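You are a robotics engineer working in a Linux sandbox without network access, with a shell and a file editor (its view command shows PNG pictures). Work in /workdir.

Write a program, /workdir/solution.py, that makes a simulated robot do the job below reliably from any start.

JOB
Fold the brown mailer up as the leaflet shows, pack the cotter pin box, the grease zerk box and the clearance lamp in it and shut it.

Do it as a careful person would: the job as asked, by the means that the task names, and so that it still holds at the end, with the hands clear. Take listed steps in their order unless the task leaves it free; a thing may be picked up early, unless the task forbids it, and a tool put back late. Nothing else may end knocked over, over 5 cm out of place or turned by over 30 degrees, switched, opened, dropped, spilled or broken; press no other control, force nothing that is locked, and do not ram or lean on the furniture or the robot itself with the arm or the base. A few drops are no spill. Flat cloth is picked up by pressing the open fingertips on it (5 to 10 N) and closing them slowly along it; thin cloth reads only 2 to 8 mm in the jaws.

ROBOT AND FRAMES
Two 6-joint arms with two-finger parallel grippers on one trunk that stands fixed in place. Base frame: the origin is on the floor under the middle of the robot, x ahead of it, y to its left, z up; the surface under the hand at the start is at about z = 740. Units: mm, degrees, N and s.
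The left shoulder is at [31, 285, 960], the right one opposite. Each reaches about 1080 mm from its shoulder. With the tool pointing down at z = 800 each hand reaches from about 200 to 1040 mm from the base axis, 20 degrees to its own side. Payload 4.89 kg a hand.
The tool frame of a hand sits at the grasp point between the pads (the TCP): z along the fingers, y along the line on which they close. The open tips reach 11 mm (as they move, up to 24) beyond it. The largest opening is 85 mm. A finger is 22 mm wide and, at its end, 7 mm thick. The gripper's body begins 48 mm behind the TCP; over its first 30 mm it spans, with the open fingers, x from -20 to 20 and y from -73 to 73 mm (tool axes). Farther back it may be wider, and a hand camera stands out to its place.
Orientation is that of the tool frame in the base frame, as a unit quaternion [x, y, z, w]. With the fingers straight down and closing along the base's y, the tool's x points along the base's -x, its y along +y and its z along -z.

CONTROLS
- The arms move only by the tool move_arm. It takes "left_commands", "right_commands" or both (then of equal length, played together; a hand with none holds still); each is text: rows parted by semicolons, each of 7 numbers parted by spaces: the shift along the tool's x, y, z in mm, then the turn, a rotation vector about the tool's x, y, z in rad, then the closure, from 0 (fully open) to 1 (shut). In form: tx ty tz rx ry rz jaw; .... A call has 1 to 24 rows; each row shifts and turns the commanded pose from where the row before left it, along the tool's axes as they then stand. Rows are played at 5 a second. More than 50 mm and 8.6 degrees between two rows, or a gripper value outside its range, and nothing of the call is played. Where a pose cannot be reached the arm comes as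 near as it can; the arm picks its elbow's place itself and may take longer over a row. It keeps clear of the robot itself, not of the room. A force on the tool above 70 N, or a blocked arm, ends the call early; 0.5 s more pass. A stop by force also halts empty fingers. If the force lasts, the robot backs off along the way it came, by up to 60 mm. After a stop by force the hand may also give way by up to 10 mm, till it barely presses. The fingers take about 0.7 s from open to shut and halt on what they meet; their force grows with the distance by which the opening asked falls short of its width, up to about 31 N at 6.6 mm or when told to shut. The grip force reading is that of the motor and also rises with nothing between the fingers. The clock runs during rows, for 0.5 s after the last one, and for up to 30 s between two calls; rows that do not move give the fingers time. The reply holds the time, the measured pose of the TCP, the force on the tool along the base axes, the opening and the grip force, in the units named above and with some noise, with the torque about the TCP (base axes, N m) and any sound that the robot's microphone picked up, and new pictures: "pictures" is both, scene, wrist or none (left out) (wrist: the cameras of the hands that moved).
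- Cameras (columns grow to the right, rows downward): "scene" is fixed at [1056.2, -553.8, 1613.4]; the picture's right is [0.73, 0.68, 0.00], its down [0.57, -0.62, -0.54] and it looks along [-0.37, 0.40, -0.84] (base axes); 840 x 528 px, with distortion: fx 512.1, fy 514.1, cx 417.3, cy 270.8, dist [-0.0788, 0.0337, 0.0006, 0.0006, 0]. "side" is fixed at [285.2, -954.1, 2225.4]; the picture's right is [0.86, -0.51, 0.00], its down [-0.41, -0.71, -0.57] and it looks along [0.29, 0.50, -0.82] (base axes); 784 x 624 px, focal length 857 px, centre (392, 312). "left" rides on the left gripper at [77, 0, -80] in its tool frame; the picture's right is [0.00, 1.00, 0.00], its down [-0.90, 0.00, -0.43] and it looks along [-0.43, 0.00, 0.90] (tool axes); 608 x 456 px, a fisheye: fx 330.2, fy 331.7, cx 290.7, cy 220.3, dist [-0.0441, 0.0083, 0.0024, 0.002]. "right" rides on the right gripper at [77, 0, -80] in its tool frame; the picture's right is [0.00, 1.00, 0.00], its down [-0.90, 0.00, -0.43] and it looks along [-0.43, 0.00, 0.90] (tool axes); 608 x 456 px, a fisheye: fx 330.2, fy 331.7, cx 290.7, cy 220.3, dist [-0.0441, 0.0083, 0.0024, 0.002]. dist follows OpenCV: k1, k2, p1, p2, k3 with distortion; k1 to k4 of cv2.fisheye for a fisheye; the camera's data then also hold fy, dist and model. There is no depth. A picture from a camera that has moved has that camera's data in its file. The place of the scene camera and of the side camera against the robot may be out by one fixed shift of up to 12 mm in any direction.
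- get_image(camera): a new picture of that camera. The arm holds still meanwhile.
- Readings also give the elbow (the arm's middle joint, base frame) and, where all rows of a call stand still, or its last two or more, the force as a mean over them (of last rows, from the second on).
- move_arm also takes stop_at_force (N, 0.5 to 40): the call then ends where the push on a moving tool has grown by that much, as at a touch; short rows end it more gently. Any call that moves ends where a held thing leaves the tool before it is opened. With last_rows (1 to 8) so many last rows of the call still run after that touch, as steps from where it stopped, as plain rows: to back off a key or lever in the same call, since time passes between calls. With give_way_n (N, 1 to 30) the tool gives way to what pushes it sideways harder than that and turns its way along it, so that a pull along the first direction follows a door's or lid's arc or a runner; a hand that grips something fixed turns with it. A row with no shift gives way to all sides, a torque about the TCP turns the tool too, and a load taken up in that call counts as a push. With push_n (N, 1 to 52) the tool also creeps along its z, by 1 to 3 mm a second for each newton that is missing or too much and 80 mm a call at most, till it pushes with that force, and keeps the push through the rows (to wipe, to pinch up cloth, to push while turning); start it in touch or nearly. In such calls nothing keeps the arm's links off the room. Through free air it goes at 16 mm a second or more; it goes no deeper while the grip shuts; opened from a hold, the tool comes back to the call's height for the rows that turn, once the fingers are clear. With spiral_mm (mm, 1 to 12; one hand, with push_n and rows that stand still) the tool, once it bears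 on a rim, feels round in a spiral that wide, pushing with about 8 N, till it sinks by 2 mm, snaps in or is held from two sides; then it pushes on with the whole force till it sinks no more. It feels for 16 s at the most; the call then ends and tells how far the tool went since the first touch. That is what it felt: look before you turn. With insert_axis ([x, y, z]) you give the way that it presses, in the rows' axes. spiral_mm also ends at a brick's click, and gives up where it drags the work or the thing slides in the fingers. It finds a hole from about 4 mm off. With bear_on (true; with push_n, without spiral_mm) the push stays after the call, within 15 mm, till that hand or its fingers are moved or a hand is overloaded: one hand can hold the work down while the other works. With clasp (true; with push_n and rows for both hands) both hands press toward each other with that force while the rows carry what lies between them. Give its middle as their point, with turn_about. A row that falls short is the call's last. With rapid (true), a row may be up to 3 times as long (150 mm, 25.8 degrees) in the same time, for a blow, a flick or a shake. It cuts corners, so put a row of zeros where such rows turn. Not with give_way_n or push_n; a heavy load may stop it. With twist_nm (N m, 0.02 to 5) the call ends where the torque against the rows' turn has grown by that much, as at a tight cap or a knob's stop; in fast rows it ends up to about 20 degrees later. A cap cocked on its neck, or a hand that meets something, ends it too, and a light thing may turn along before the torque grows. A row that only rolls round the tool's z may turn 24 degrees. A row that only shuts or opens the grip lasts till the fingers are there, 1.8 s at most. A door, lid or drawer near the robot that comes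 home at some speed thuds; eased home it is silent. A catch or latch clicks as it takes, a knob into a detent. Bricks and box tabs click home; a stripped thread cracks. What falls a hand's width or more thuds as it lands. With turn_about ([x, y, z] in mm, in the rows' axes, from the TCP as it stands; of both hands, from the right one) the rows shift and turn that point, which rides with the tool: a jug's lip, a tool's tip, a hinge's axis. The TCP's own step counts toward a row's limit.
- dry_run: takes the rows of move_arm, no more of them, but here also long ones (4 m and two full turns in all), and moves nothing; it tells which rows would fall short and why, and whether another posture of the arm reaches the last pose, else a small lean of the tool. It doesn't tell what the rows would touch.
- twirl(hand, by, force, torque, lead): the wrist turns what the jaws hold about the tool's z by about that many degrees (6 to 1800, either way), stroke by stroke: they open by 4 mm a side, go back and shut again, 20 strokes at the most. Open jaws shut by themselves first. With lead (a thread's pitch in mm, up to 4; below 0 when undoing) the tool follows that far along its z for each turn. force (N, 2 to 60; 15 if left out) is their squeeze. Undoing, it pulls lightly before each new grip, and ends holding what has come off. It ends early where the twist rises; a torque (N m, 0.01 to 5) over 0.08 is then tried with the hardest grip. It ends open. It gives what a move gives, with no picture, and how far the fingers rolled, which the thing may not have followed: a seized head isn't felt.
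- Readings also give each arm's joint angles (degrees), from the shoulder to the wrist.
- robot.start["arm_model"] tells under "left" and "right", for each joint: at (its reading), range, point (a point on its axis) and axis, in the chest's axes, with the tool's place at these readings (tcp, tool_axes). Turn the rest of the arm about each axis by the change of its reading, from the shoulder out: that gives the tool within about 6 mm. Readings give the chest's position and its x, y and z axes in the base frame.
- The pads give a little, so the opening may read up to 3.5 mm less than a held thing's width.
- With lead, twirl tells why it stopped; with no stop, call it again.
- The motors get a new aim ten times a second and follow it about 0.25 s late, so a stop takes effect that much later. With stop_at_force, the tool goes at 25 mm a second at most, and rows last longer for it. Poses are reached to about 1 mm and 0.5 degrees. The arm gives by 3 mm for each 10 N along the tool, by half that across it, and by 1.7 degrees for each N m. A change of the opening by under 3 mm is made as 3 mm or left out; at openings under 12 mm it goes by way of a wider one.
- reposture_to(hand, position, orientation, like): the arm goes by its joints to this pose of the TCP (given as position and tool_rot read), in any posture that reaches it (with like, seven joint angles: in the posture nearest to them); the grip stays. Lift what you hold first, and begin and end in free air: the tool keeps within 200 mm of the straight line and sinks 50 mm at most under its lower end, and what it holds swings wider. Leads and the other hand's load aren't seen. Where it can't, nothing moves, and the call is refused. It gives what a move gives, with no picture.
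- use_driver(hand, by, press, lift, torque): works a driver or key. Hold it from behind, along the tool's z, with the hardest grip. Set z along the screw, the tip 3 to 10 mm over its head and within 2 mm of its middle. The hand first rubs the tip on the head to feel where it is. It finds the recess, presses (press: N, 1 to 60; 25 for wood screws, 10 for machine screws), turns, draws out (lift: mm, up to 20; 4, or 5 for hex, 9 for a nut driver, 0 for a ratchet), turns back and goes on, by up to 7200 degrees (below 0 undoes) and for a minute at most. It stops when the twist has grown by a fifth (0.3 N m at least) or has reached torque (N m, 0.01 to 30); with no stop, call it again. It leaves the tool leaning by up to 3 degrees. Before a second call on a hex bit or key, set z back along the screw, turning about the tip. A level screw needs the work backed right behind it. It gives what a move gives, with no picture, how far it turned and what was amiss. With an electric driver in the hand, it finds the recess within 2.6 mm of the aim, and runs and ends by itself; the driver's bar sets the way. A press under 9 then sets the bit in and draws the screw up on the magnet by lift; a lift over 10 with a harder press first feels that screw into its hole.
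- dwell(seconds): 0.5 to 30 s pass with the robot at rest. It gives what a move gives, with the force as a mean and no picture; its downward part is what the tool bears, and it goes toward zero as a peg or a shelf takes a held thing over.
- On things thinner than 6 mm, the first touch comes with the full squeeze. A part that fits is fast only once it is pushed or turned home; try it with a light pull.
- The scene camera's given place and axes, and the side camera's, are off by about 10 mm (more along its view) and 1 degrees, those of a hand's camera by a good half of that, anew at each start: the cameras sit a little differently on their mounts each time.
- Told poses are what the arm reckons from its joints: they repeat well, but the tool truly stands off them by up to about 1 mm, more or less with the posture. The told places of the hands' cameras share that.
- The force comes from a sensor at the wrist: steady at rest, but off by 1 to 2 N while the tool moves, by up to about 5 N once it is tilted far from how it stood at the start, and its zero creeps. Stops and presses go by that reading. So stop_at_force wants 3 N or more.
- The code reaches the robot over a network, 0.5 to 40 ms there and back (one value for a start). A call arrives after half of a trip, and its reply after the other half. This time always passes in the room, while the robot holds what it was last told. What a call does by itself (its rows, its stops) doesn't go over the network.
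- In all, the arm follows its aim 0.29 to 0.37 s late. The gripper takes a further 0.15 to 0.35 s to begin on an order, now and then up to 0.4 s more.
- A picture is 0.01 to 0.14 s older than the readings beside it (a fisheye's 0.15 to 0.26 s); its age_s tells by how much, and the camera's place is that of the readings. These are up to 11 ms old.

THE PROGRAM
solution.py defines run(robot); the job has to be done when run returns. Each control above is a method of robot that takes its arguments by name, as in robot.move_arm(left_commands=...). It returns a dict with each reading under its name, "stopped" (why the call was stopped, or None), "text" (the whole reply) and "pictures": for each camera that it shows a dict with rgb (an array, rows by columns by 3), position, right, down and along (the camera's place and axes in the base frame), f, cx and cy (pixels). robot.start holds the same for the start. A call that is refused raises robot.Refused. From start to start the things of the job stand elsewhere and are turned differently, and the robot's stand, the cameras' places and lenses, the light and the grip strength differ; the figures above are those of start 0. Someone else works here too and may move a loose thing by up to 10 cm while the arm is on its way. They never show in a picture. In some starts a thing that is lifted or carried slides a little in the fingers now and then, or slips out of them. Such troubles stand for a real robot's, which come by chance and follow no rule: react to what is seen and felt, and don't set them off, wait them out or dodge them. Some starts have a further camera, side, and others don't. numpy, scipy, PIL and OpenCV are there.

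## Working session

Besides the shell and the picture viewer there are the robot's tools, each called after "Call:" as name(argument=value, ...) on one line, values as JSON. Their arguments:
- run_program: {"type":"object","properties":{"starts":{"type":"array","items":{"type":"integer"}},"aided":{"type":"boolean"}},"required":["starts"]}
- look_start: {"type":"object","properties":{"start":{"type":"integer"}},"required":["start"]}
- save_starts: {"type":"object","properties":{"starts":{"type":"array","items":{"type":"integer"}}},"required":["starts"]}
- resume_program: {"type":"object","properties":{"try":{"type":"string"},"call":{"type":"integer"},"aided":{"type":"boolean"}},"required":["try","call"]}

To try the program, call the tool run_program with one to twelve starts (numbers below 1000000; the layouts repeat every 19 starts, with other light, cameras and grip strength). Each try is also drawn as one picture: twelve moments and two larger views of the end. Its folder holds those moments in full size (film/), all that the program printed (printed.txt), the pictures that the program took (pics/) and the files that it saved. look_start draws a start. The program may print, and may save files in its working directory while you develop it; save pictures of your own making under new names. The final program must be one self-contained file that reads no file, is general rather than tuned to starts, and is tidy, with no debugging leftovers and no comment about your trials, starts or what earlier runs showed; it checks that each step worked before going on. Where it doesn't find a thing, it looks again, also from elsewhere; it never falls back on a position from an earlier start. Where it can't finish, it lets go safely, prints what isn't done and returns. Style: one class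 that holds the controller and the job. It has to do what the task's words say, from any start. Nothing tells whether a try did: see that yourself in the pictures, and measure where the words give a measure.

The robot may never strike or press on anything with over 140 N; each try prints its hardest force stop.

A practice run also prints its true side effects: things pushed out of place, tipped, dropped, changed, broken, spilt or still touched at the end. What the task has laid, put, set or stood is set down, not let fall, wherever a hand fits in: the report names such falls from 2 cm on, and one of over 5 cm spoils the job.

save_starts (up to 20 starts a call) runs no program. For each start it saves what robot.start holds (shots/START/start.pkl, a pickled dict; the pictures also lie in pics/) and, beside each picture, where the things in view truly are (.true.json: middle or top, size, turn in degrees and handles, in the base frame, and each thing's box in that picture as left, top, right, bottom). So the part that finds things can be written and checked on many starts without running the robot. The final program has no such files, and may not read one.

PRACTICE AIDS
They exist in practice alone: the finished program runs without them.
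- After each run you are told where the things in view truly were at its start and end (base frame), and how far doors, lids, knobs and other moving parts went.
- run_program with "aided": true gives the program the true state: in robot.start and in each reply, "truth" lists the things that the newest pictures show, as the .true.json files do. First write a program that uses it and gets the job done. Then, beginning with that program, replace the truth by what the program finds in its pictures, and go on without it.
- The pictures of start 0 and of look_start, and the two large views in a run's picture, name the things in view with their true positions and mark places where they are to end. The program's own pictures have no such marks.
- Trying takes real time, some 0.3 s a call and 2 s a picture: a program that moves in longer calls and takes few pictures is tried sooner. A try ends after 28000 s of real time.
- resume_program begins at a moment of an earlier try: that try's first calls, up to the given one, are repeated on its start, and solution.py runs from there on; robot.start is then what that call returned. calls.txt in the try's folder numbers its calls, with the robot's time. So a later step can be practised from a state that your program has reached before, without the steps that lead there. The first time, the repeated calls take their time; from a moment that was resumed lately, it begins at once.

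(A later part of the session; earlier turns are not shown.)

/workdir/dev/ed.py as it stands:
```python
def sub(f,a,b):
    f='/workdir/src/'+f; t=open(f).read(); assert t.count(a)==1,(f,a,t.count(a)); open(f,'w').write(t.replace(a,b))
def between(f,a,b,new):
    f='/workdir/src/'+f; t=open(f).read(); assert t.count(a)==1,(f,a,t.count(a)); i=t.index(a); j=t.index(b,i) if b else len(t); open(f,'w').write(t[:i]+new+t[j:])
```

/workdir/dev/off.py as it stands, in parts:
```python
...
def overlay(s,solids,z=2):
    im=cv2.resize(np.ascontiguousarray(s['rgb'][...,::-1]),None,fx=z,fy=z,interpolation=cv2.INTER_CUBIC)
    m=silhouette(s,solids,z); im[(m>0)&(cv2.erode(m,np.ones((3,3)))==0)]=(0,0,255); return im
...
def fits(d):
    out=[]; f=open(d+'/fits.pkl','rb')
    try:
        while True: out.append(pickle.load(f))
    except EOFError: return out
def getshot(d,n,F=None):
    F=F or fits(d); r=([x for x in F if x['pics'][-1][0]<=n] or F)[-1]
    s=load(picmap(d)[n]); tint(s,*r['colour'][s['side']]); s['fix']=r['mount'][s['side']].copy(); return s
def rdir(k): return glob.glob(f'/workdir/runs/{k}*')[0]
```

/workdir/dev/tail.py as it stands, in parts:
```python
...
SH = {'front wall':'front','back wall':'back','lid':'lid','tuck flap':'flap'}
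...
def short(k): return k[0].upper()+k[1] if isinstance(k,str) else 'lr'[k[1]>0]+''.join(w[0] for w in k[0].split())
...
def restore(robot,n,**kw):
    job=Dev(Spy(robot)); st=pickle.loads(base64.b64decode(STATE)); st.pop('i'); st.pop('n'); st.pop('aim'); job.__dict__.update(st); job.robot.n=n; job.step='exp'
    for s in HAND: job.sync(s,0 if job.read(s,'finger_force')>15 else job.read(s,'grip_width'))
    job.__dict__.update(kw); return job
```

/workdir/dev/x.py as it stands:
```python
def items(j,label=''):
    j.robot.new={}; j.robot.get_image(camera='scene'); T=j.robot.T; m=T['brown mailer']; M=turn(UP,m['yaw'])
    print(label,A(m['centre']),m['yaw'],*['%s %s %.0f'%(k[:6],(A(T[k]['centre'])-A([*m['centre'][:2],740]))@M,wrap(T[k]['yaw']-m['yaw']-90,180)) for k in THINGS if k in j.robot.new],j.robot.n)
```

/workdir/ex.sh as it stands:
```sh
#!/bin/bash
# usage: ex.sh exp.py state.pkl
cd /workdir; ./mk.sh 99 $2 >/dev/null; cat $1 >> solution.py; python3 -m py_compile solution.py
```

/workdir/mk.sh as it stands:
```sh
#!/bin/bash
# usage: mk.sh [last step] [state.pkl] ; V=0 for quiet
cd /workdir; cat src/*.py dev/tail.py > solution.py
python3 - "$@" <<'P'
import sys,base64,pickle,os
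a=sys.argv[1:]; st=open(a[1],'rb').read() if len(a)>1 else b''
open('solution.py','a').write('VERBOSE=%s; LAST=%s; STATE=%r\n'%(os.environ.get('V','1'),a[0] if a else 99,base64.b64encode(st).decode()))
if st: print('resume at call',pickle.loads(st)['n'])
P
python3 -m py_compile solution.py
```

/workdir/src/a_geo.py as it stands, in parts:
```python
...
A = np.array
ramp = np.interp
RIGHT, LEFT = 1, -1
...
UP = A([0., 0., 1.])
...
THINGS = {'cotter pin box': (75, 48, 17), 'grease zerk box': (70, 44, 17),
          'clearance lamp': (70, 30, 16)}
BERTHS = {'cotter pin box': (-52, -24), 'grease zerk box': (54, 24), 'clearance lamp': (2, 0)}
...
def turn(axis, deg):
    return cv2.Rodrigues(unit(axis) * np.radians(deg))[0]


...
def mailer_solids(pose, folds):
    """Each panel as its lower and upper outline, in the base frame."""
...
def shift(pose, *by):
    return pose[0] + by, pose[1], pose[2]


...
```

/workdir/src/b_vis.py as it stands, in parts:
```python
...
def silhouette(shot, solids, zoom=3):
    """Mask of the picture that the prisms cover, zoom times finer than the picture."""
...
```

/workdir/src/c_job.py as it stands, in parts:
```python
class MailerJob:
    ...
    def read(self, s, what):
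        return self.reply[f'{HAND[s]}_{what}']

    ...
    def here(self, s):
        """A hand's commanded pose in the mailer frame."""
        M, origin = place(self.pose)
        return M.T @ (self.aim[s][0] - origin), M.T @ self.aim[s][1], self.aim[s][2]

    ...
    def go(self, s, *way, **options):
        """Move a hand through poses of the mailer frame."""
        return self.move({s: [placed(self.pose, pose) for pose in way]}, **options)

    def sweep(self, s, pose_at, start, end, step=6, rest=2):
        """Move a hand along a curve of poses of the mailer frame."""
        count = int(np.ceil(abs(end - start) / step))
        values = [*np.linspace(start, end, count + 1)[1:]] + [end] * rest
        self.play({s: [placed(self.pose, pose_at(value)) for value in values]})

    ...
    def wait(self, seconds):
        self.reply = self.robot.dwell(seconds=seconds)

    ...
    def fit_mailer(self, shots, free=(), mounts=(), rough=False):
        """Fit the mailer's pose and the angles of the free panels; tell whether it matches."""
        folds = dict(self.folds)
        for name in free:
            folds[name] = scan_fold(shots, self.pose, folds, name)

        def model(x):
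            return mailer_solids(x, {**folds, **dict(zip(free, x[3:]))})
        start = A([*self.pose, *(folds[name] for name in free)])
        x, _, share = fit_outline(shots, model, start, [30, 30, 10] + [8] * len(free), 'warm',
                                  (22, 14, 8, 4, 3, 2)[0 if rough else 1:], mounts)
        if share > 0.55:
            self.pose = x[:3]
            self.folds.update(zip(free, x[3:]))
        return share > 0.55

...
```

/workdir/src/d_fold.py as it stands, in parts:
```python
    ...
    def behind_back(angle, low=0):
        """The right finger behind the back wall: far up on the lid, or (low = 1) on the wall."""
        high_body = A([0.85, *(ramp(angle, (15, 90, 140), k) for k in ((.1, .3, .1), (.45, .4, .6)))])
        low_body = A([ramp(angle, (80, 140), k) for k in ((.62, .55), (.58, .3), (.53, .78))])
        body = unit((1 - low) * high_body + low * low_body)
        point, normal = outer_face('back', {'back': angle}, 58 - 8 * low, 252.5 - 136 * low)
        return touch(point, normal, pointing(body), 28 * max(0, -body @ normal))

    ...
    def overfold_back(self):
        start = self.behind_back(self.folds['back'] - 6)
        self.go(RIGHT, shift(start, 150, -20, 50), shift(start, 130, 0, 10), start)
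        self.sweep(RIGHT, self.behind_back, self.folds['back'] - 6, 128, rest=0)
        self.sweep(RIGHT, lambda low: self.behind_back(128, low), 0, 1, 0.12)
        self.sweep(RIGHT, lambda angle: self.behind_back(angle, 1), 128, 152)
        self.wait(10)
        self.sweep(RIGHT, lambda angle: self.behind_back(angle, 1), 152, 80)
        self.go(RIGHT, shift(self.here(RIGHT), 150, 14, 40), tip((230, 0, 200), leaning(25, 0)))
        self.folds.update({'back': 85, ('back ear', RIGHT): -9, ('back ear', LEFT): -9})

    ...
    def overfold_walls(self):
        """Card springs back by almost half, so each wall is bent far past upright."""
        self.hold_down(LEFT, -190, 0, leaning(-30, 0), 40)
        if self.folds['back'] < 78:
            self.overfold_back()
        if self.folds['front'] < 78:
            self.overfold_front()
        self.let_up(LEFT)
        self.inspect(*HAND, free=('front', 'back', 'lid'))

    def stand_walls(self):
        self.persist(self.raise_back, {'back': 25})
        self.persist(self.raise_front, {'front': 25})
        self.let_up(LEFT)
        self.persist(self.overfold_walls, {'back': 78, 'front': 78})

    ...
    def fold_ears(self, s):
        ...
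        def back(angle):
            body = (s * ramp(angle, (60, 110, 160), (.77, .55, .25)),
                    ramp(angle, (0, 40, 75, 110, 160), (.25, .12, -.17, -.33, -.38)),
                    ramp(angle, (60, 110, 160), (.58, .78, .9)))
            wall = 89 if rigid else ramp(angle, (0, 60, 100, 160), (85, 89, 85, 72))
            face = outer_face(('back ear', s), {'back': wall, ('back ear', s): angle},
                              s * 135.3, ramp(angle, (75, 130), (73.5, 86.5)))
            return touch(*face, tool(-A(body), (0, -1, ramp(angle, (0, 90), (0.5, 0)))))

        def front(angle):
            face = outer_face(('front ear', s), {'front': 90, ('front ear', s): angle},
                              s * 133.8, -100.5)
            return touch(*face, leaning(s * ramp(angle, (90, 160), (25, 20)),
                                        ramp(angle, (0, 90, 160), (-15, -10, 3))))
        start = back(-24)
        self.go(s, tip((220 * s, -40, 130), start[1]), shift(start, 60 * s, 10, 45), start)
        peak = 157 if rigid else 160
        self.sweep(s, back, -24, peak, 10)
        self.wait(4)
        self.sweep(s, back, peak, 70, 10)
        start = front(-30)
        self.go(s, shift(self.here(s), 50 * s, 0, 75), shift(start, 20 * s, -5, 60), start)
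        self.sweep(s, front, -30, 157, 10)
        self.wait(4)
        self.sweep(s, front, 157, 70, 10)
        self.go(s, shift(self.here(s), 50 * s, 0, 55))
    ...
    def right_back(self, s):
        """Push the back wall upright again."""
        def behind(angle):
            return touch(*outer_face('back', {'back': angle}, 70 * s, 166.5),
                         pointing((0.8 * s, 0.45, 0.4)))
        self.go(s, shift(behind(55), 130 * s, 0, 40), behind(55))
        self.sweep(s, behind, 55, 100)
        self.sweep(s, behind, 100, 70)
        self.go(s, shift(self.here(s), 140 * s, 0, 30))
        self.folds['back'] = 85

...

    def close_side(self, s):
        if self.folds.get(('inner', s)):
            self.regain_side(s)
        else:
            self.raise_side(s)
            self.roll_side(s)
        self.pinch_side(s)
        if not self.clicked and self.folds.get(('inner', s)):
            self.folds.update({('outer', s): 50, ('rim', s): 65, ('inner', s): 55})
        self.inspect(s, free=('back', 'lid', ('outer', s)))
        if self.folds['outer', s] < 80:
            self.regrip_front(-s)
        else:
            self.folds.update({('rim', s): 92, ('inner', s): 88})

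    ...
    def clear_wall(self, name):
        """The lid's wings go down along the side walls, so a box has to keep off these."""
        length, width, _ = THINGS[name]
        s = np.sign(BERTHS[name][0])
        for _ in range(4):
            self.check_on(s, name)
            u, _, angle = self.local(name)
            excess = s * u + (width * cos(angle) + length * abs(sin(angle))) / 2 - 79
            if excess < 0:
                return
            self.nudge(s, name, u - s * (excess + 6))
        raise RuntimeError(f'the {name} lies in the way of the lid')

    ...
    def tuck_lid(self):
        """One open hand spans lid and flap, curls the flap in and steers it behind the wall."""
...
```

```bash
cd /workdir; cat > dev/e1.py <<'E'
def run(robot):
    j=restore(robot,69,pose=A([570.1,54.5,-88.])); s=RIGHT; self=j
    j.folds.update({'back':44,'front':51})
    def st(l): j.robot.new={}; j.robot.get_image(camera='scene'); j.robot.get_image(camera='right'); n=j.robot.new; print(l,j.read(1,'ft_force'),j.read(-1,'ft_force'),*['%s%.1f'%(short(v),n['brown mailer '+k]['now']) for k,v in SH.items() if 'brown mailer '+k in n and abs(n['brown mailer '+k]['now'])>2],n.get('brown mailer',{}).get('centre'),j.robot.n)
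    start = self.behind_back(self.folds['back'] - 6)
    self.go(RIGHT, shift(start, 150, -20, 50), shift(start, 130, 0, 10), start)
    self.sweep(RIGHT, self.behind_back, self.folds['back'] - 6, 128, rest=0)
    self.sweep(RIGHT, lambda low: self.behind_back(128, low), 0, 1, 0.12)
    a=128
    for peak,t in ((152,10),(152,20),(158,10),(164,10)):
        self.sweep(RIGHT, lambda angle: self.behind_back(angle, 1), a, peak)
        self.wait(t); st('peak %d'%peak)
        self.sweep(RIGHT, lambda angle: self.behind_back(angle, 1), peak, 78); a=78
        self.wait(8); st('rest')
E
./ex.sh dev/e1.py runs/047_start16/state1.pkl
```

```text
(no output)
```

Call:
resume_program(try="047_start16", call=69, aided=true)

```text
start 16: the program ran to its end; ended at 242 s after 35 calls; force stops 0; side effects: order box left inner is still touched; picture: runs/050_start16/film.png
truly, at the start (base frame, mm): brown mailer middle [655.0, 54.0, 741.0], turned -89.0 degrees; cotter pin box middle [787.0, 277.0, 748.0], turned 83.0 degrees; brown mailer inside top [659.0, 54.0, 743.0], turned -89.0 degrees; grease zerk box middle [645.0, 369.0, 748.0], turned -153.0 degrees; clearance lamp middle [621.0, -373.0, 748.0], turned 118.0 degrees; brown mailer right inner wall middle [658.0, -160.0, 741.0], turned to 0.0 degrees (shut 90.0, open 0.0); brown mailer right wall top middle [658.0, -120.0, 741.0], turned to 0.0 degrees (shut 90.0, open 0.0); brown mailer right outer wall middle [657.0, -81.0, 741.0], turned to -0.0 degrees (shut 90.0, open 0.0); brown mailer right front ear middle [565.0, -67.0, 741.0], turned to -0.0 degrees (shut 90.0, open 0.0); brown mailer right back ear middle [748.0, -64.0, 741.0], turned to 0.0 degrees (shut 90.0, open 0.0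); brown mailer left inner wall middle [651.0, 268.0, 741.0], turned to 0.0 degrees (shut 90.0, open 0.0); brown mailer left wall top middle [652.0, 229.0, 741.0], turned to 0.0 degrees (shut 90.0, open 0.0); brown mailer right lid wing middle [841.0, -57.0, 741.0], turned to 0.0 degrees (shut 90.0, open 0.0); brown mailer left front ear middle [561.0, 173.0, 741.0], turned to -0.0 degrees (shut 90.0, open 0.0); brown mailer left outer wall middle [652.0, 189.0, 741.0], turned to -0.0 degrees (shut 90.0, open 0.0); brown mailer front wall middle [562.0, 53.0, 741.0], turned to -0.0 degrees (shut 90.0, open 0.0)
truly, at the end (base frame, mm): brown mailer middle [569.0, 57.0, 742.0], turned -89.0 degrees; cotter pin box middle [787.0, 277.0, 748.0], turned 83.0 degrees; brown mailer inside top [573.0, 57.0, 743.0], turned -89.0 degrees; grease zerk box middle [645.0, 369.0, 748.0], turned -153.0 degrees; clearance lamp middle [621.0, -373.0, 748.0], turned 118.0 degrees; brown mailer left inner wall middle [565.0, 271.0, 741.0], turned to 0.6 degrees (shut 90.0, open 0.0); brown mailer left wall top middle [565.0, 232.0, 741.0], turned to -0.6 degrees (shut 90.0, open 0.0); brown mailer right back ear middle [638.0, -57.0, 778.0], turned to -36.0 degrees (shut 90.0, open 0.0); brown mailer left outer wall middle [566.0, 192.0, 742.0], turned to 0.0 degrees (shut 90.0, open 0.0); brown mailer back wall middle [621.0, 58.0, 778.0], turned to 97.1 degrees (shut 90.0, open 0.0); brown mailer right lid wing middle [611.0, -56.0, 868.0], turned to -0.3 degrees (shut 90.0, open 0.0); brown mailer lid middle [608.0, 58.0, 868.0], turned to 0.9 degrees (shut 90.0, open 0.0); brown mailer left back ear middle [633.0, 174.0, 778.0], turned to -36.0 degrees (shut 90.0, open 0.0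); brown mailer left front ear middle [487.0, 176.0, 768.0], turned to 0.1 degrees (shut 90.0, open 0.0); brown mailer right outer wall middle [571.0, -78.0, 742.0], turned to 0.1 degrees (shut 90.0, open 0.0); brown mailer left lid wing middle [606.0, 172.0, 868.0], turned to 0.0 degrees (shut 90.0, open 0.0)
truly, parts that move: brown mailer right inner wall turns from 90 (shut) to 0 (open) degrees: 0 at the start, 0 to 0 on the way, 0 at the end; brown mailer right wall top turns from 90 (shut) to 0 (open) degrees: 0 at the start, 0 to 0 on the way, -0 at the end; brown mailer right outer wall turns from 90 (shut) to 0 (open) degrees: -0 at the start, -0.1 to 0.1 on the way, 0.1 at the end; brown mailer right front ear turns from 90 (shut) to 0 (open) degrees: -0 at the start, -0 to -0 on the way, 0 at the end; brown mailer right back ear turns from 90 (shut) to 0 (open) degrees: 0 at the start, -67.3 to 0 on the way, -36 at the end; brown mailer left inner wall turns from 90 (shut) to 0 (open) degrees: 0 at the start, 0 to 0.6 on the way, 0.6 at the end; brown mailer left wall top turns from 90 (shut) to 0 (open) degrees: 0 at the start, -0.6 to 0 on the way, -0.6 at the end; brown mailer right lid wing turns from 90 (shut) to 0 (open) degrees: 0 at the start, -0.5 to 0 on the way, -0.3 at the end
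peak 152 [7.5, 2.1, 7.5] [-7.0, -1.9, 38.9] Ba145.6 rbe-21.6 lbe-21.6 [570.0, 57.0, 741.0] 76
rest [3.4, -0.7, 0.9] [-6.9, -1.8, 38.6] Ba85.2 rbe-9.0 lbe-9.0 [570.0, 57.0, 742.0] 80
peak 152 [6.7, 0.3, 6.9] [-6.1, -2.0, 38.3] Ba145.1 rbe-20.7 lbe-20.7 [569.0, 57.0, 741.0] 84
rest [2.9, -1.3, 0.6] [-6.7, -2.0, 38.6] Ba85.2 rbe-8.9 lbe-8.9 [569.0, 57.0, 742.0] 88
peak 158 [8.5, 1.6, 9.8] [-5.6, -2.0, 38.2] Ba150.0 rbe-35.1 lbe-35.1 [569.0, 57.0, 741.0] 92
rest [2.8, -0.8, 0.6] [-5.7, -1.6, 38.4] Ba89.2 rbe-16.8 lbe-16.8 [569.0, 57.0, 742.0] 96
peak 164 [7.6, 0.5, 6.2] [-5.1, -2.2, 38.2] Ba159.0 rbe-67.3 lbe-67.3 [569.0, 57.0, 741.0] 100
rest [2.6, -1.0, 0.9] [-5.3, -1.5, 38.4] Ba97.1 rbe-36.0 lbe-36.0 [569.0, 57.0, 742.0] 104
```

```bash
cd /workdir/dev; cat > /tmp/e.py <<'E'
from ed import *
sub('d_fold.py','''1), 128, 152)
        self.wait(10)
        self.sweep(RIGHT, lambda angle: self.behind_back(angle, 1), 152, 80)''','''1), 128, 159)
        self.wait(10)
        self.sweep(RIGHT, lambda angle: self.behind_back(angle, 1), 159, 82)''')
sub('d_fold.py',"{'back': 85, ('back ear', RIGHT): -9, ('back ear', LEFT): -9}","{'back': 89, ('back ear', RIGHT): -19, ('back ear', LEFT): -19}")
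sub('d_fold.py',"if self.folds['back'] < 78:","if self.folds['back'] < 83:")
sub('d_fold.py',"{'back': 78, 'front': 78}","{'back': 83, 'front': 78}")
sub('d_fold.py',"ramp(angle, (0, 40, 75, 110, 160), (.25, .12, -.17, -.33, -.38))","ramp(angle, (-36, 40, 75, 110, 160), (.4, .12, -.17, -.33, -.38))")
sub('d_fold.py',"(85, 89, 85, 72))","(88, 90, 87, 75))")
sub('d_fold.py',"start = back(-24)","start = back(-38)")
sub('d_fold.py',"self.sweep(s, back, -24, peak, 10)","self.sweep(s, back, -38, peak, 10)")
sub('d_fold.py',"""        self.go(s, shift(self.here(s), 140 * s, 0, 30))
        self.folds['back'] = 85""","""        self.go(s, shift(self.here(s), 140 * s, 0, 30))
        self.folds['back'] = 88""")
sub('d_fold.py','''        """Push the back wall upright again."""''','''        """Push the back wall upright again; if it leans, its ear jams the side wall."""''')
sub('d_fold.py','''    def close_side(self, s):
''','''    def close_side(self, s):
        if self.folds['back'] < 85:
            self.right_back(s)
''')
E
PYTHONPATH=. python3 /tmp/e.py; cd ..; V=1 ./mk.sh 4 runs/047_start16/state1.pkl
```

```text
resume at call 44
```

Call:
resume_program(try="047_start16", call=44, aided=true)

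```text
start 16: the program ran to its end; ended at 410 s after 158 calls; force stops 0; side effects: none; picture: runs/051_start16/film.png
truly, at the start (base frame, mm): brown mailer middle [655.0, 54.0, 741.0], turned -89.0 degrees; cotter pin box middle [787.0, 277.0, 748.0], turned 83.0 degrees; brown mailer inside top [659.0, 54.0, 743.0], turned -89.0 degrees; grease zerk box middle [645.0, 369.0, 748.0], turned -153.0 degrees; clearance lamp middle [621.0, -373.0, 748.0], turned 118.0 degrees; brown mailer right inner wall middle [658.0, -160.0, 741.0], turned to 0.0 degrees (shut 90.0, open 0.0); brown mailer right wall top middle [658.0, -120.0, 741.0], turned to 0.0 degrees (shut 90.0, open 0.0); brown mailer right outer wall middle [657.0, -81.0, 741.0], turned to -0.0 degrees (shut 90.0, open 0.0); brown mailer right front ear middle [565.0, -67.0, 741.0], turned to -0.0 degrees (shut 90.0, open 0.0); brown mailer right back ear middle [748.0, -64.0, 741.0], turned to 0.0 degrees (shut 90.0, open 0.0); brown mailer left inner wall middle [651.0, 268.0, 741.0], turned to 0.0 degrees (shut 90.0, open 0.0); brown mailer left wall top middle [652.0, 229.0, 741.0], turned to 0.0 degrees (shut 90.0, open 0.0); brown mailer right lid wing middle [841.0, -57.0, 741.0], turned to 0.0 degrees (shut 90.0, open 0.0); brown mailer left front ear middle [561.0, 173.0, 741.0], turned to -0.0 degrees (shut 90.0, open 0.0); brown mailer left outer wall middle [652.0, 189.0, 741.0], turned to -0.0 degrees (shut 90.0, open 0.0); brown mailer front wall middle [562.0, 53.0, 741.0], turned to -0.0 degrees (shut 90.0, open 0.0)
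truly, at the end (base frame, mm): brown mailer middle [575.0, 58.0, 741.0], turned -87.0 degrees; cotter pin box middle [787.0, 277.0, 748.0], turned 83.0 degrees; brown mailer inside top [579.0, 58.0, 743.0], turned -87.0 degrees; grease zerk box middle [645.0, 369.0, 748.0], turned -153.0 degrees; clearance lamp middle [621.0, -373.0, 748.0], turned 118.0 degrees; brown mailer right lid wing middle [636.0, -53.0, 869.0], turned to 1.3 degrees (shut 90.0, open 0.0); brown mailer left lid wing middle [626.0, 175.0, 869.0], turned to 0.0 degrees (shut 90.0, open 0.0); brown mailer right wall top middle [579.0, -37.0, 814.0], turned to 93.5 degrees (shut 90.0, open 0.0); brown mailer left wall top middle [570.0, 153.0, 814.0], turned to 93.2 degrees (shut 90.0, open 0.0); brown mailer tuck flap middle [631.0, 61.0, 957.0], turned to 0.5 degrees (shut 90.0, open 0.0); brown mailer right front ear middle [548.0, -38.0, 777.0], turned to 89.5 degrees (shut 90.0, open 0.0); brown mailer right outer wall middle [579.0, -40.0, 778.0], turned to 89.6 degrees (shut 90.0, open 0.0); brown mailer left front ear middle [539.0, 152.0, 777.0], turned to 89.5 degrees (shut 90.0, open 0.0); brown mailer left outer wall middle [570.0, 156.0, 778.0], turned to 89.6 degrees (shut 90.0, open 0.0); brown mailer right inner wall middle [579.0, -33.0, 778.0], turned to 85.9 degrees (shut 90.0, open 0.0); brown mailer left inner wall middle [570.0, 149.0, 778.0], turned to 86.2 degrees (shut 90.0, open 0.0)
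truly, parts that move: brown mailer right inner wall turns from 90 (shut) to 0 (open) degrees: 0 at the start, 0 to 108.4 on the way, 85.9 at the end; brown mailer right wall top turns from 90 (shut) to 0 (open) degrees: 0 at the start, 0 to 98.8 on the way, 93.5 at the end; brown mailer right outer wall turns from 90 (shut) to 0 (open) degrees: -0 at the start, -0.1 to 90.4 on the way, 89.6 at the end; brown mailer right front ear turns from 90 (shut) to 0 (open) degrees: -0 at the start, -18.8 to 155.7 on the way, 89.5 at the end; brown mailer right back ear turns from 90 (shut) to 0 (open) degrees: 0 at the start, -51.2 to 159.8 on the way, 89.5 at the end; brown mailer left inner wall turns from 90 (shut) to 0 (open) degrees: 0 at the start, 0 to 108.4 on the way, 86.2 at the end; brown mailer left wall top turns from 90 (shut) to 0 (open) degrees: 0 at the start, -0.6 to 98.8 on the way, 93.2 at the end; brown mailer right lid wing turns from 90 (shut) to 0 (open) degrees: 0 at the start, -0.3 to 1.4 on the way, 1.3 at the end
== 1 front and back wall call 44
57 loc ok [570.5  55.3 -88. ] 0.86 err [-0.5 -1.7  0. ] Ba44/41 Li-3/1
64 loc ok [569.9  54.3 -88. ] 0.87 err [-1.1 -2.7  0. ] Fr51/50
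87 loc ok [574.1  57.  -87.4] 0.69 err [ 0.1  0.  -0.4] Fr107/? Ba91/? Li3/1 lbe-19/-25
== 2 right side wall call 87
93 loc ok [574.   57.9 -87.3] 0.74 err [ 0.  -1.1 -0.3] Ba89/88 Li1/1 lbe-19/-25
109 loc ok [574.5  58.2 -87.3] 0.79 err [ 0.5 -0.8 -0.3] Ba91/91 Li2/1 rfe90/90 rbe90/93 lbe-19/-24
120 loc ok [575.8  56.7 -87.7] 0.79 err [ 0.8 -0.3 -0.7] Ba90/? Li1/? lbe-19/-24
148 loc ok [576.1  57.5 -87.7] 0.84 err [ 0.1 -0.5 -0.7] Ba89/88 Li1/1 lbe-19/-24 ro90/?
154 loc ok [576.8  57.8 -87.7] 0.82 err [ 0.8 -0.2 -0.7] Ba89/? Li1/?
== 3 left side wall call 154
160 loc ok [575.7  58.6 -87.3] 0.70 err [ 0.7  0.6 -0.3] Ba90/88 Li-0/1
172 loc ok [576.   58.9 -87.1] 0.79 err [ 1.   0.9 -0.1] Ba91/89 Li-0/1 lfe90/89 lbe90/92
196 loc ok [575.5  58.9 -86.9] 0.72 err [0.5 0.9 0.1] Ba92/89 Li-1/1 lo91/?
202 loc ok [575.   58.1 -87.3] 0.94 err [-0.   0.1 -0.3] Ba90/? Li1/?
DONE 202
```

```bash
cd /workdir; grep -hE "^# [0-9]+ loc" runs/043_*/log.txt runs/047_*/log.txt | awk '{for(i=1;i<=NF;i++) if($i ~ /^0\.[0-9][0-9]$/ || $i=="1.00"){print $i, $0; break}}' | sort -n | head -24 | cut -c1-130; cd dev; cat > t9.py <<'E'
from off import *
d=rdir('051_start16'); F=fits(d); r=[x for x in F if x['pics'][-1][0]==87][0]; ims=[]
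pose,folds=r['before']; pose=r['true'][0]; print(folds, r['true'])
for n,side in r['pics']:
    s=getshot(d,n,F); row=[]
    for fr in (88,107):
        so=mailer_solids(pose,{**folds,'front':fr}); im=overlay(s,so,2); row.append(im[40:700,100:1100])
    ims.append(np.hstack(row))
    print([(a,int(np.sum(silhouette(s,mailer_solids(pose,{**folds,'front':a}),1)*(2*s['card']-s['seen'])))) for a in (50,60,70,80,87,90,100,110)])
cv2.imwrite('../v/a.png',cv2.resize(np.vstack(ims),None,fx=.75,fy=.75))
E
python3 t9.py
```

```text
0.00 # 4 loc FAIL None 0.00  
0.07 # 34 loc FAIL [ 594.3    9.3 -108.6] 0.07 err [ 15.3  -8.7 -15.6] 
0.08 # 38 loc FAIL [ 594.3    9.3 -108.6] 0.08 err [ 15.3  -8.7 -15.6] 
0.52 # 218 loc ok [579.5  58.1 -86.3] 0.52 err [1.5 7.1 0.7] Ba81/79 Li3/-0 ro46/? lo0/4
0.63 # 58 loc ok [624.  -69.1 -92.1] 0.63 err [-3.  -3.1 -0.1] 
0.65 # 146 loc ok [633.5  16.7 -86.6] 0.65 err [2.5 0.7 0.4] Ba90/88 Li-1/1 lfe-9/-5
0.65 # 44 loc ok [651.3 -74.  -99.4] 0.65 err [-3.7 -3.  -0.4] 
0.66 # 30 loc ok [ 691.6  -88.  -107.9] 0.66 err [-3.4 -3.  -0.9] 
0.66 # 37 loc ok [ 666.7  -77.5 -103.1] 0.66 err [-3.3 -3.5 -0.1] 
0.67 # 25 loc ok [623.1 -29.  -89.6] 0.67 err [-0.9 -6.  -0.6] 
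0.68 # 11 loc ok [640.4  12.2 -90.3] 0.68 err [0.4 1.2 0.7] 
0.68 # 18 loc ok [625.  -42.2 -85.3] 0.68 err [-1.  -6.2 -0.3] 
0.68 # 51 loc ok [637.  -70.5 -95.5] 0.68 err [-3.  -3.5 -0.5] 
0.69 # 193 loc ok [623.8 -64.  -88.6] 0.69 err [ 1.8 -0.   0.4] Ba90/88 Li-1/1
0.69 # 65 loc ok [617.7 -69.3 -90.7] 0.69 err [-3.3 -3.3 -0.7] 
0.70 # 185 loc ok [623.3 -63.6 -88.3] 0.70 err [ 1.3  1.4 -0.3] Ba90/88 Li-1/1
0.71 # 177 loc ok [575.   27.  -88.1] 0.71 err [ 2.   3.  -0.1] Ba90/89 Li0/1 lfe90/90 lbe90/92
0.71 # 37 loc ok [568.5  11.4 -91.3] 0.71 err [-5.5 -3.6 -0.3] 
0.73 # 127 loc ok [623.  -64.  -88.3] 0.73 err [ 1.   1.  -0.3] Fr108/? Ba84/? Li2/?
0.73 # 152 loc ok [627.9 -67.1 -87.3] 0.73 err [1.9 0.9 0.7] Ba90/88 Li-1/1
0.73 # 18 loc ok [626.2   9.5 -89.8] 0.73 err [-1.8  0.5  1.2] 
0.73 # 180 loc ok [632.7  57.2 -88.4] 0.73 err [2.7 1.2 0.6] Ba90/88 Li-1/1
0.73 # 186 loc ok [579.9 -56.4 -87.3] 0.73 err [ 1.9  0.6 -0.3] Ba89/88 Li-0/1
0.73 # 192 loc ok [634.1  58.1 -88.3] 0.73 err [3.1 2.1 0.7] Ba91/89 Li-1/1 lfe90/89 lbe90/93
{'back': 89, 'lid': np.float64(-3.185782121575704), 'front': 87, ('back ear', 1): -19, ('back ear', -1): -19, ('front ear', 1): -9, ('front ear', -1): -9} (array([574.,  57., -87.]), {'lid': 1.0, 'flap': 0.5, ('front ear', 1): -7.3, ('rim', 1): -0.0, ('inner', 1): 0.0, ('wing', 1): -0.1, ('front ear', -1): -7.3, ('back ear', -1): -24.9, ('rim', -1): -0.5, ('inner', -1): 0.5, ('wing', -1): 0.0})
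[(50, 30186), (60, 31490), (70, 33279), (80, 34872), (87, 35041), (90, 35074), (100, 35064), (110, 35071)]
[(50, 31102), (60, 31582), (70, 33280), (80, 35260), (87, 35606), (90, 35637), (100, 35637), (110, 35652)]
```

View /workdir/v/a.png

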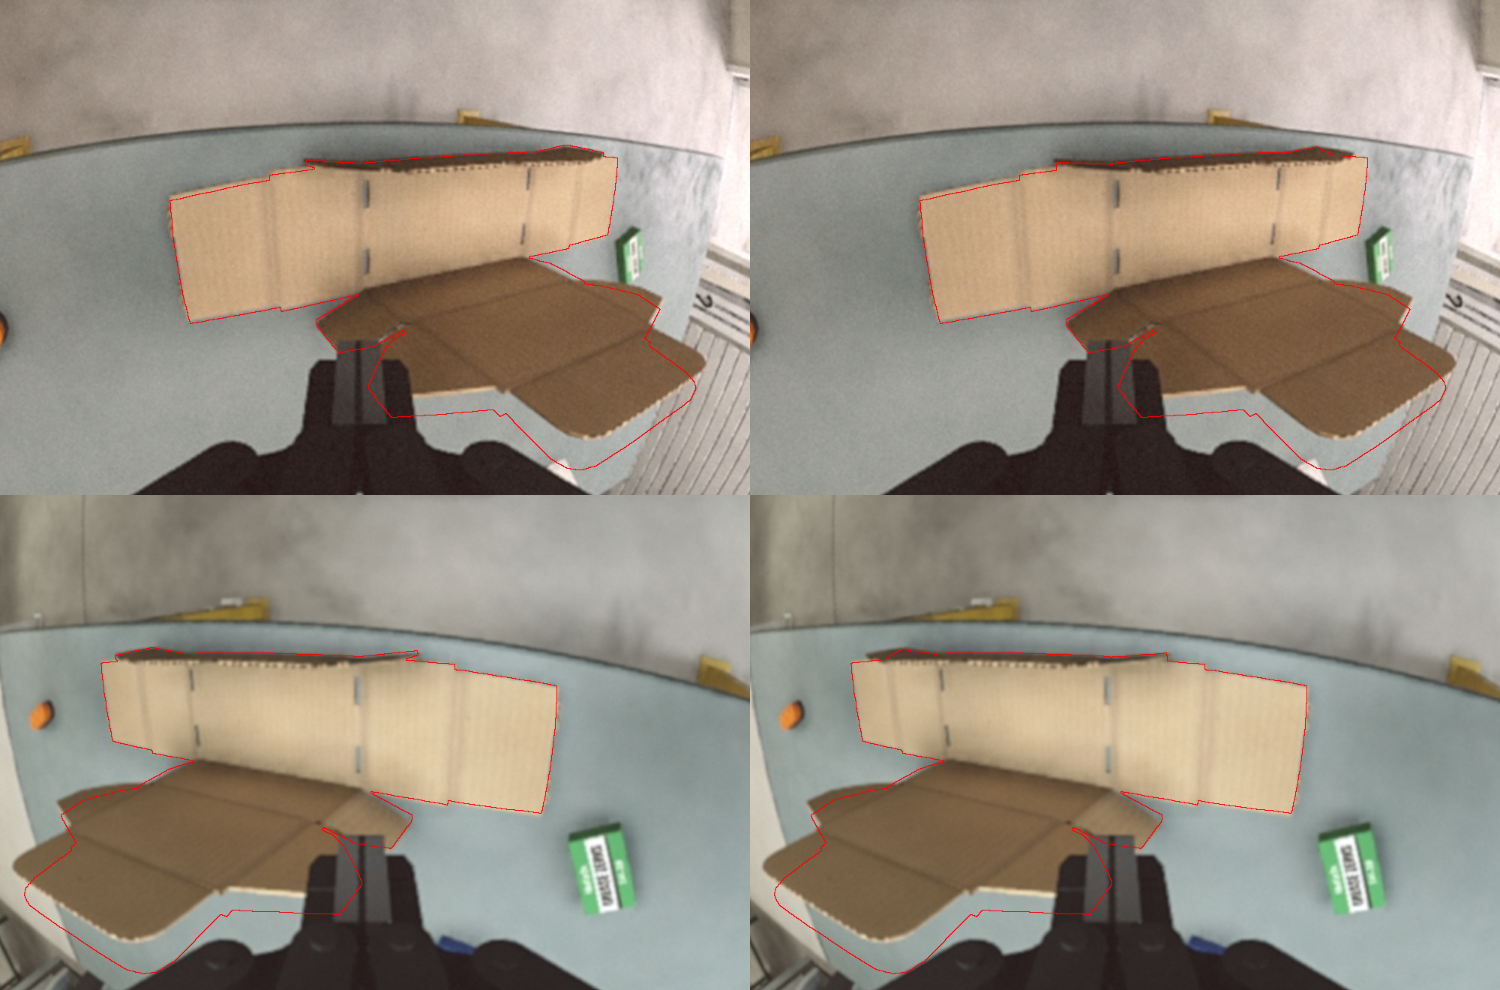

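```bash
cd /workdir/dev; cat > /tmp/e.py <<'E'
from ed import *
sub('d_fold.py','128, 159)','128, 157.5)')
sub('d_fold.py','159, 82)','157.5, 82)')
t=open('../src/c_job.py').read().replace('share > 0.55','share > 0.5'); open('../src/c_job.py','w').write(t)
E
PYTHONPATH=. python3 /tmp/e.py; cd ..; grep "== [789]" runs/047_start11/log.txt; cat > dev/e1.py <<'E'
def items(j,label=''):
    j.robot.new={}; j.robot.get_image(camera='scene'); T=j.robot.T; m=T['brown mailer']; M=turn(UP,m['yaw']); n=j.robot.new
    print(label,A(m['centre']),m['yaw'],'t',m.get('tilt'),*['%s' %((A(T[k]['centre'])-A([*m['centre'][:2],740]))@M)[:2] for k in THINGS if k in j.robot.new],*['%s%.0f'%(k[:2],n['brown mailer '+k]['now']) for k in ('lid','tuck flap') if 'brown mailer '+k in n],j.read(1,'ft_force'),j.read(-1,'ft_force'))
def run(robot):
    j=restore(robot,366); s=RIGHT; items(j,'start')
    old=j.sweep
    def sweep(s,f,a,b,step=6,rest=2):
        if a<70:
            items(j,'ready')
            for x in range(1,11):
                old(s,f,a,x,step,0); a=x; items(j,x)
        else: old(s,f,a,b,step,rest); items(j,'pressed')
    j.sweep=sweep
    j.tuck_lid(); items(j,'end')
E
./ex.sh dev/e1.py runs/047_start11/state9.pkl
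```

```text
# == 7 making room for the wings call 312
# == 8 wings and tuck flap call 330
# == 9 shutting the lid call 366
```

Call:
resume_program(try="047_start11", call=366, aided=true)

```text
start 11: the program ran to its end; ended at 703 s after 30 calls; force stops 0; side effects: none; picture: runs/052_start11/film.png
truly, at the start (base frame, mm): brown mailer middle [742.0, -81.0, 741.0], turned -152.0 degrees; cotter pin box middle [663.0, 263.0, 748.0], turned -18.0 degrees; brown mailer inside top [744.0, -85.0, 743.0], turned -152.0 degrees; grease zerk box middle [752.0, 173.0, 748.0], turned -8.0 degrees; clearance lamp middle [635.0, -448.0, 748.0], turned -149.0 degrees; brown mailer right back ear middle [679.0, -218.0, 741.0], turned to 0.0 degrees (shut 90.0, open 0.0); brown mailer right wall top middle [588.0, -163.0, 741.0], turned to 0.0 degrees (shut 90.0, open 0.0); brown mailer right inner wall middle [553.0, -182.0, 741.0], turned to 0.0 degrees (shut 90.0, open 0.0); brown mailer right outer wall middle [623.0, -145.0, 741.0], turned to -0.0 degrees (shut 90.0, open 0.0); brown mailer right lid wing middle [728.0, -297.0, 741.0], turned to 0.0 degrees (shut 90.0, open 0.0); brown mailer right front ear middle [593.0, -57.0, 741.0], turned to -0.0 degrees (shut 90.0, open 0.0); brown mailer back wall middle [786.0, -163.0, 741.0], turned to -0.0 degrees (shut 90.0, open 0.0); brown mailer lid middle [829.0, -244.0, 741.0], turned to -0.0 degrees (shut 90.0, open 0.0); brown mailer front wall middle [699.0, 1.0, 741.0], turned to 0.0 degrees (shut 90.0, open 0.0); brown mailer tuck flap middle [870.0, -321.0, 741.0], turned to -0.0 degrees (shut 90.0, open 0.0); brown mailer left front ear middle [805.0, 56.0, 741.0], turned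 to -0.0 degrees (shut 90.0, open 0.0)
truly, at the end (base frame, mm): brown mailer middle [572.0, -57.0, 741.0], turned -87.0 degrees; cotter pin box middle [576.0, -8.0, 751.0], turned 2.0 degrees; brown mailer inside top [576.0, -57.0, 743.0], turned -87.0 degrees; grease zerk box middle [585.0, -114.0, 751.0], turned 4.0 degrees; clearance lamp middle [576.0, -62.0, 751.0], turned -177.0 degrees; brown mailer right wall top middle [578.0, -152.0, 814.0], turned to 93.7 degrees (shut 90.0, open 0.0); brown mailer left wall top middle [566.0, 38.0, 814.0], turned to 93.0 degrees (shut 90.0, open 0.0); brown mailer left back ear middle [597.0, 40.0, 776.0], turned to 89.5 degrees (shut 90.0, open 0.0); brown mailer right front ear middle [546.0, -154.0, 777.0], turned to 89.5 degrees (shut 90.0, open 0.0); brown mailer right outer wall middle [578.0, -155.0, 778.0], turned to 89.6 degrees (shut 90.0, open 0.0); brown mailer right lid wing middle [579.0, -142.0, 786.0], turned to 92.8 degrees (shut 90.0, open 0.0); brown mailer left outer wall middle [566.0, 42.0, 778.0], turned to 89.6 degrees (shut 90.0, open 0.0); brown mailer right inner wall middle [577.0, -148.0, 778.0], turned to 85.7 degrees (shut 90.0, open 0.0); brown mailer left lid wing middle [569.0, 29.0, 786.0], turned to 92.3 degrees (shut 90.0, open 0.0); brown mailer left inner wall middle [567.0, 34.0, 778.0], turned to 86.4 degrees (shut 90.0, open 0.0); brown mailer right back ear middle [608.0, -150.0, 776.0], turned to 89.5 degrees (shut 90.0, open 0.0)
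truly, parts that move: brown mailer right back ear turns from 90 (shut) to 0 (open) degrees: 0 at the start, -23.5 to 156.6 on the way, 89.5 at the end; brown mailer right wall top turns from 90 (shut) to 0 (open) degrees: 0 at the start, 0 to 97.9 on the way, 93.7 at the end; brown mailer right inner wall turns from 90 (shut) to 0 (open) degrees: 0 at the start, 0 to 105.4 on the way, 85.7 at the end; brown mailer right outer wall turns from 90 (shut) to 0 (open) degrees: -0 at the start, -0.1 to 90.4 on the way, 89.6 at the end; brown mailer right lid wing turns from 90 (shut) to 0 (open) degrees: 0 at the start, -0.2 to 161.5 on the way, 92.8 at the end; brown mailer right front ear turns from 90 (shut) to 0 (open) degrees: -0 at the start, -18.4 to 154.8 on the way, 89.5 at the end; brown mailer back wall turns from 90 (shut) to 0 (open) degrees: -0 at the start, -1.6 to 146.3 on the way, 91 at the end; brown mailer lid turns from 90 (shut) to 0 (open) degrees: -0 at the start, -7.8 to 90.8 on the way, 90.8 at the end
start [581. -58. 741.] -88.0 t 0 [-51.9   4.8] [54.4 10.1] [2.1 1.9] tu52 [0.0, 0.3, 0.1] [1.0, 0.0, 1.7]
ready [581. -58. 741.] -88.0 t 0 [-51.9   4.8] [54.4 10.1] [2.1 1.9] li1 tu55 [0.0, 0.5, -0.3] [1.0, -0.3, 3.9]
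1 [581. -58. 741.] -88.0 t 0 [-51.9   4.8] [54.4 10.1] [2.1 1.9] li4 tu67 [0.5, 0.9, 0.0] [1.3, 0.1, 3.6]
2 [581. -58. 741.] -88.0 t 0 [-51.9   4.8] [54.4 10.1] [2.1 1.9] li8 tu78 [0.4, 2.0, 0.7] [1.5, 0.1, 3.7]
3 [581. -58. 741.] -88.0 t 0 [-51.9   4.8] [54.4 10.1] [2.1 1.9] li14 tu85 [1.0, 2.6, 1.5] [1.2, 0.1, 3.7]
4 [580. -58. 741.] -87.0 t 0 [-51.8   5.7] [54.6  9.2] [2.1 1.9] li29 tu91 [0.7, 1.1, 1.9] [1.1, -0.4, 3.7]
5 [580. -58. 741.] -87.0 t 0 [-51.8   5.7] [54.6  9.2] [2.1 1.9] li41 tu106 [0.0, -0.6, 2.9] [1.1, -0.2, 3.8]
6 [580. -58. 741.] -87.0 t 0 [-51.8   5.7] [54.6  9.2] [2.1 1.9] li45 tu115 [-0.2, -1.7, 4.7] [1.1, 0.0, 3.8]
7 [580. -58. 741.] -87.0 t 0 [-51.8   5.7] [54.6  9.2] [2.1 1.9] li51 tu117 [0.7, -0.6, 3.7] [1.4, 0.1, 3.3]
8 [578. -57. 741.] -87.0 t 0 [-49.8   5.6] [56.6  9.1] [4.1 1.8] li55 tu114 [2.6, 0.1, 3.1] [1.2, 0.2, 3.5]
9 [577. -57. 741.] -87.0 t 0 [-48.8   5.6] [57.5  9. ] [5.1 1.7] li61 tu108 [1.5, -0.4, 5.2] [1.3, -0.1, 3.4]
10 [577. -57. 741.] -87.0 t 0 [-48.8   5.6] [57.5  9. ] [5.1 1.7] li68 tu105 [-0.7, -0.5, 6.0] [1.4, 0.2, 3.7]
pressed [572. -57. 741.] -87.0 t 0 [-48.7   6.6] [57.6 10. ] [5.2 3.7] li91 tu89 [1.6, -0.2, 3.0] [1.4, -0.1, 3.5]
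end [572. -57. 741.] -87.0 t 0 [-48.7   6.6] [57.6 10. ] [5.2 3.7] [-0.4, 0.3, 0.5] [1.8, 0.5, 3.4]
```

```bash
cd /workdir/dev; cat > /tmp/e.py <<'E'
from ed import *
sub('d_fold.py','''        """The lid's wings go down along the side walls, so a box has to keep off these."""
        length, width, _ = THINGS[name]
        s = np.sign(BERTHS[name][0])
''','''        """The lid's wings go down along the side walls, so a box has to keep off these."""
        length, width, _ = THINGS[name]
        s = np.sign(BERTHS[name][0])
        limit = 77 - 2 * s          # tucking the lid in jolts the things a little to the right
''')
sub('d_fold.py',"/ 2 - 79","/ 2 - limit")
E
PYTHONPATH=. python3 /tmp/e.py; cd ..; V=1 ./mk.sh 99 runs/051_start16/state4.pkl
```

```text
resume at call 202
```

Call:
resume_program(try="051_start16", call=202, aided=true)

```text
start 16: the program ran to its end; ended at 749 s after 190 calls; force stops 0; side effects: none; picture: runs/053_start16/film.png
truly, at the start (base frame, mm): brown mailer middle [655.0, 54.0, 741.0], turned -89.0 degrees; cotter pin box middle [787.0, 277.0, 748.0], turned 83.0 degrees; brown mailer inside top [659.0, 54.0, 743.0], turned -89.0 degrees; grease zerk box middle [645.0, 369.0, 748.0], turned -153.0 degrees; clearance lamp middle [621.0, -373.0, 748.0], turned 118.0 degrees; brown mailer right inner wall middle [658.0, -160.0, 741.0], turned to 0.0 degrees (shut 90.0, open 0.0); brown mailer right wall top middle [658.0, -120.0, 741.0], turned to 0.0 degrees (shut 90.0, open 0.0); brown mailer right outer wall middle [657.0, -81.0, 741.0], turned to -0.0 degrees (shut 90.0, open 0.0); brown mailer right front ear middle [565.0, -67.0, 741.0], turned to -0.0 degrees (shut 90.0, open 0.0);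 brown mailer right back ear middle [748.0, -64.0, 741.0], turned to 0.0 degrees (shut 90.0, open 0.0); brown mailer left inner wall middle [651.0, 268.0, 741.0], turned to 0.0 degrees (shut 90.0, open 0.0); brown mailer left wall top middle [652.0, 229.0, 741.0], turned to 0.0 degrees (shut 90.0, open 0.0); brown mailer right lid wing middle [841.0, -57.0, 741.0], turned to 0.0 degrees (shut 90.0, open 0.0); brown mailer left front ear middle [561.0, 173.0, 741.0], turned to -0.0 degrees (shut 90.0, open 0.0); brown mailer left outer wall middle [652.0, 189.0, 741.0], turned to -0.0 degrees (shut 90.0, open 0.0); brown mailer front wall middle [562.0, 53.0, 741.0], turned to -0.0 degrees (shut 90.0, open 0.0)
truly, at the end (base frame, mm): brown mailer middle [566.0, 59.0, 741.0], turned -87.0 degrees; cotter pin box middle [570.0, 104.0, 751.0], turned 4.0 degrees; brown mailer inside top [570.0, 59.0, 743.0], turned -87.0 degrees; grease zerk box middle [576.0, 10.0, 751.0], turned -179.0 degrees; clearance lamp middle [574.0, 56.0, 751.0], turned -176.0 degrees; brown mailer left wall top middle [561.0, 154.0, 814.0], turned to 93.5 degrees (shut 90.0, open 0.0); brown mailer right wall top middle [572.0, -36.0, 814.0], turned to 92.6 degrees (shut 90.0, open 0.0); brown mailer left front ear middle [529.0, 152.0, 777.0], turned to 89.5 degrees (shut 90.0, open 0.0); brown mailer left outer wall middle [560.0, 157.0, 778.0], turned to 89.6 degrees (shut 90.0, open 0.0); brown mailer right front ear middle [541.0, -38.0, 777.0], turned to 89.5 degrees (shut 90.0, open 0.0); brown mailer right outer wall middle [573.0, -40.0, 778.0], turned to 89.6 degrees (shut 90.0, open 0.0); brown mailer left inner wall middle [561.0, 150.0, 778.0], turned to 85.9 degrees (shut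 90.0, open 0.0); brown mailer left lid wing middle [563.0, 145.0, 785.0], turned to 91.0 degrees (shut 90.0, open 0.0); brown mailer right inner wall middle [572.0, -33.0, 778.0], turned to 86.8 degrees (shut 90.0, open 0.0); brown mailer right lid wing middle [574.0, -27.0, 785.0], turned to 92.1 degrees (shut 90.0, open 0.0); brown mailer left back ear middle [591.0, 155.0, 776.0], turned to 89.5 degrees (shut 90.0, open 0.0)
truly, parts that move: brown mailer right inner wall turns from 90 (shut) to 0 (open) degrees: 0 at the start, 0 to 103.3 on the way, 86.8 at the end; brown mailer right wall top turns from 90 (shut) to 0 (open) degrees: 0 at the start, 0 to 98.6 on the way, 92.6 at the end; brown mailer right outer wall turns from 90 (shut) to 0 (open) degrees: -0 at the start, -0.1 to 90.4 on the way, 89.6 at the end; brown mailer right front ear turns from 90 (shut) to 0 (open) degrees: -0 at the start, -18.8 to 155.7 on the way, 89.5 at the end; brown mailer right back ear turns from 90 (shut) to 0 (open) degrees: 0 at the start, -51.2 to 159.8 on the way, 89.5 at the end; brown mailer left inner wall turns from 90 (shut) to 0 (open) degrees: 0 at the start, 0 to 108.7 on the way, 85.9 at the end; brown mailer left wall top turns from 90 (shut) to 0 (open) degrees: 0 at the start, -0.6 to 98.8 on the way, 93.5 at the end; brown mailer right lid wing turns from 90 (shut) to 0 (open) degrees: 0 at the start, -0.3 to 160.1 on the way, 92.1 at the end
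== 4 packing the cotter pin box call 202
207 spot cotter 5 [-208.2  222.3   80. ] err [ 0.3 -0.6 -0.3] z0
211 spot cotter 1 [-207.   222.2   79.7] err [ 0.2 -1.8 -0.6] z0
217 spot cotter 3 [ 0.4 -6.9 -2.7] err [-3.8 -0.6 -4. ] z85
220 lowered 0.3
226 spot cotter 54 [-52.6   8.8  -2. ] err [ 0.3  2.  -1.3] z3
231 loc ok [573.5  58.2 -87.3] 0.94 err [ 0.5  0.2 -0.3] Li1/?
== 5 packing the grease zerk box call 231
236 spot grease 3 [-306.    83.7   24.6] err [-2.2 -1.2  0.2] z0
240 spot grease 3 [-304.9   81.9   23.7] err [-4.  -2.4 -0.6] z0
245 spot grease 2 [ 0.5 -4.6 -2.8] err [-4.1 -0.5 -4.1] z86
248 lowered 0.1
254 spot grease 51 [49.7  6.5 -2.6] err [-0.8  1.9 -2.9] z3
259 loc ok [573.9  58.2 -87.3] 0.94 err [ 0.9  0.2 -0.3] Li1/?
== 6 packing the clearance lamp call 259
264 spot cleara 6 [435.4  28.  -64.9] err [ 1.  -2.5 -0.3] z0
268 spot cleara 1 [434.8  27.7 -64.9] err [ 0.6 -1.9 -0.3] z0
274 spot cleara 3 [-0.9 -7.9 -0.4] err [-0.1 -0.3 -0.8] z84
277 lowered 7.6
279 lowered 0.5
285 spot cleara 8 [2.  7.2 0.4] err [ 1.1 -0.6  0. ] z3
290 loc ok [573.7  58.1 -87.4] 0.93 err [ 0.7  0.1 -0.4] Li1/?
== 7 making room for the wings call 290
294 spot cotter 59 [-57.3  10.1  -1.1] err [ 0.1  1.8 -1.4] z3
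299 loc ok [573.7  58.2 -87.3] 0.94 err [ 0.7  0.2 -0.3] Li1/?
309 spot cotter 48 [-47.7   5.1   0. ] err [ 0.6  2.1 -1.3] z3
314 loc ok [573.4  57.  -87.3] 0.93 err [ 0.4  0.  -0.3] Li1/?
318 spot grease 60 [58.5  5.1 -2.1] err [-1.8 -1.2 -2.4] z3
323 loc ok [573.5  57.  -87.3] 0.93 err [ 0.5  0.  -0.3] Li1/?
333 spot grease 50 [46.7  6.2 -6.3] err [-1.1 -1.3 -3.6] z3
338 loc ok [574.4  59.1 -87.1] 0.93 err [ 0.4  0.1 -0.1] Li1/?
== 8 wings and tuck flap call 338
352 loc ok [573.8  59.1 -86.9] 0.94 err [-0.2  0.1  0.1] Li-1/? lw93/91
374 loc ok [573.   59.1 -86.5] 0.97 err [0.  0.1 0.5] Li-1/? Fl50/50 rw90/92 lw93/91
== 9 shutting the lid call 374
385 loc ok [566.3  57.9 -86.3] 0.94 err [ 0.3 -1.1  0.7] Li91/?
392 loc ok [566.4  58.5 -86.3] 0.96 err [ 0.4 -0.5  0.7] Li92/?
DONE 392
```

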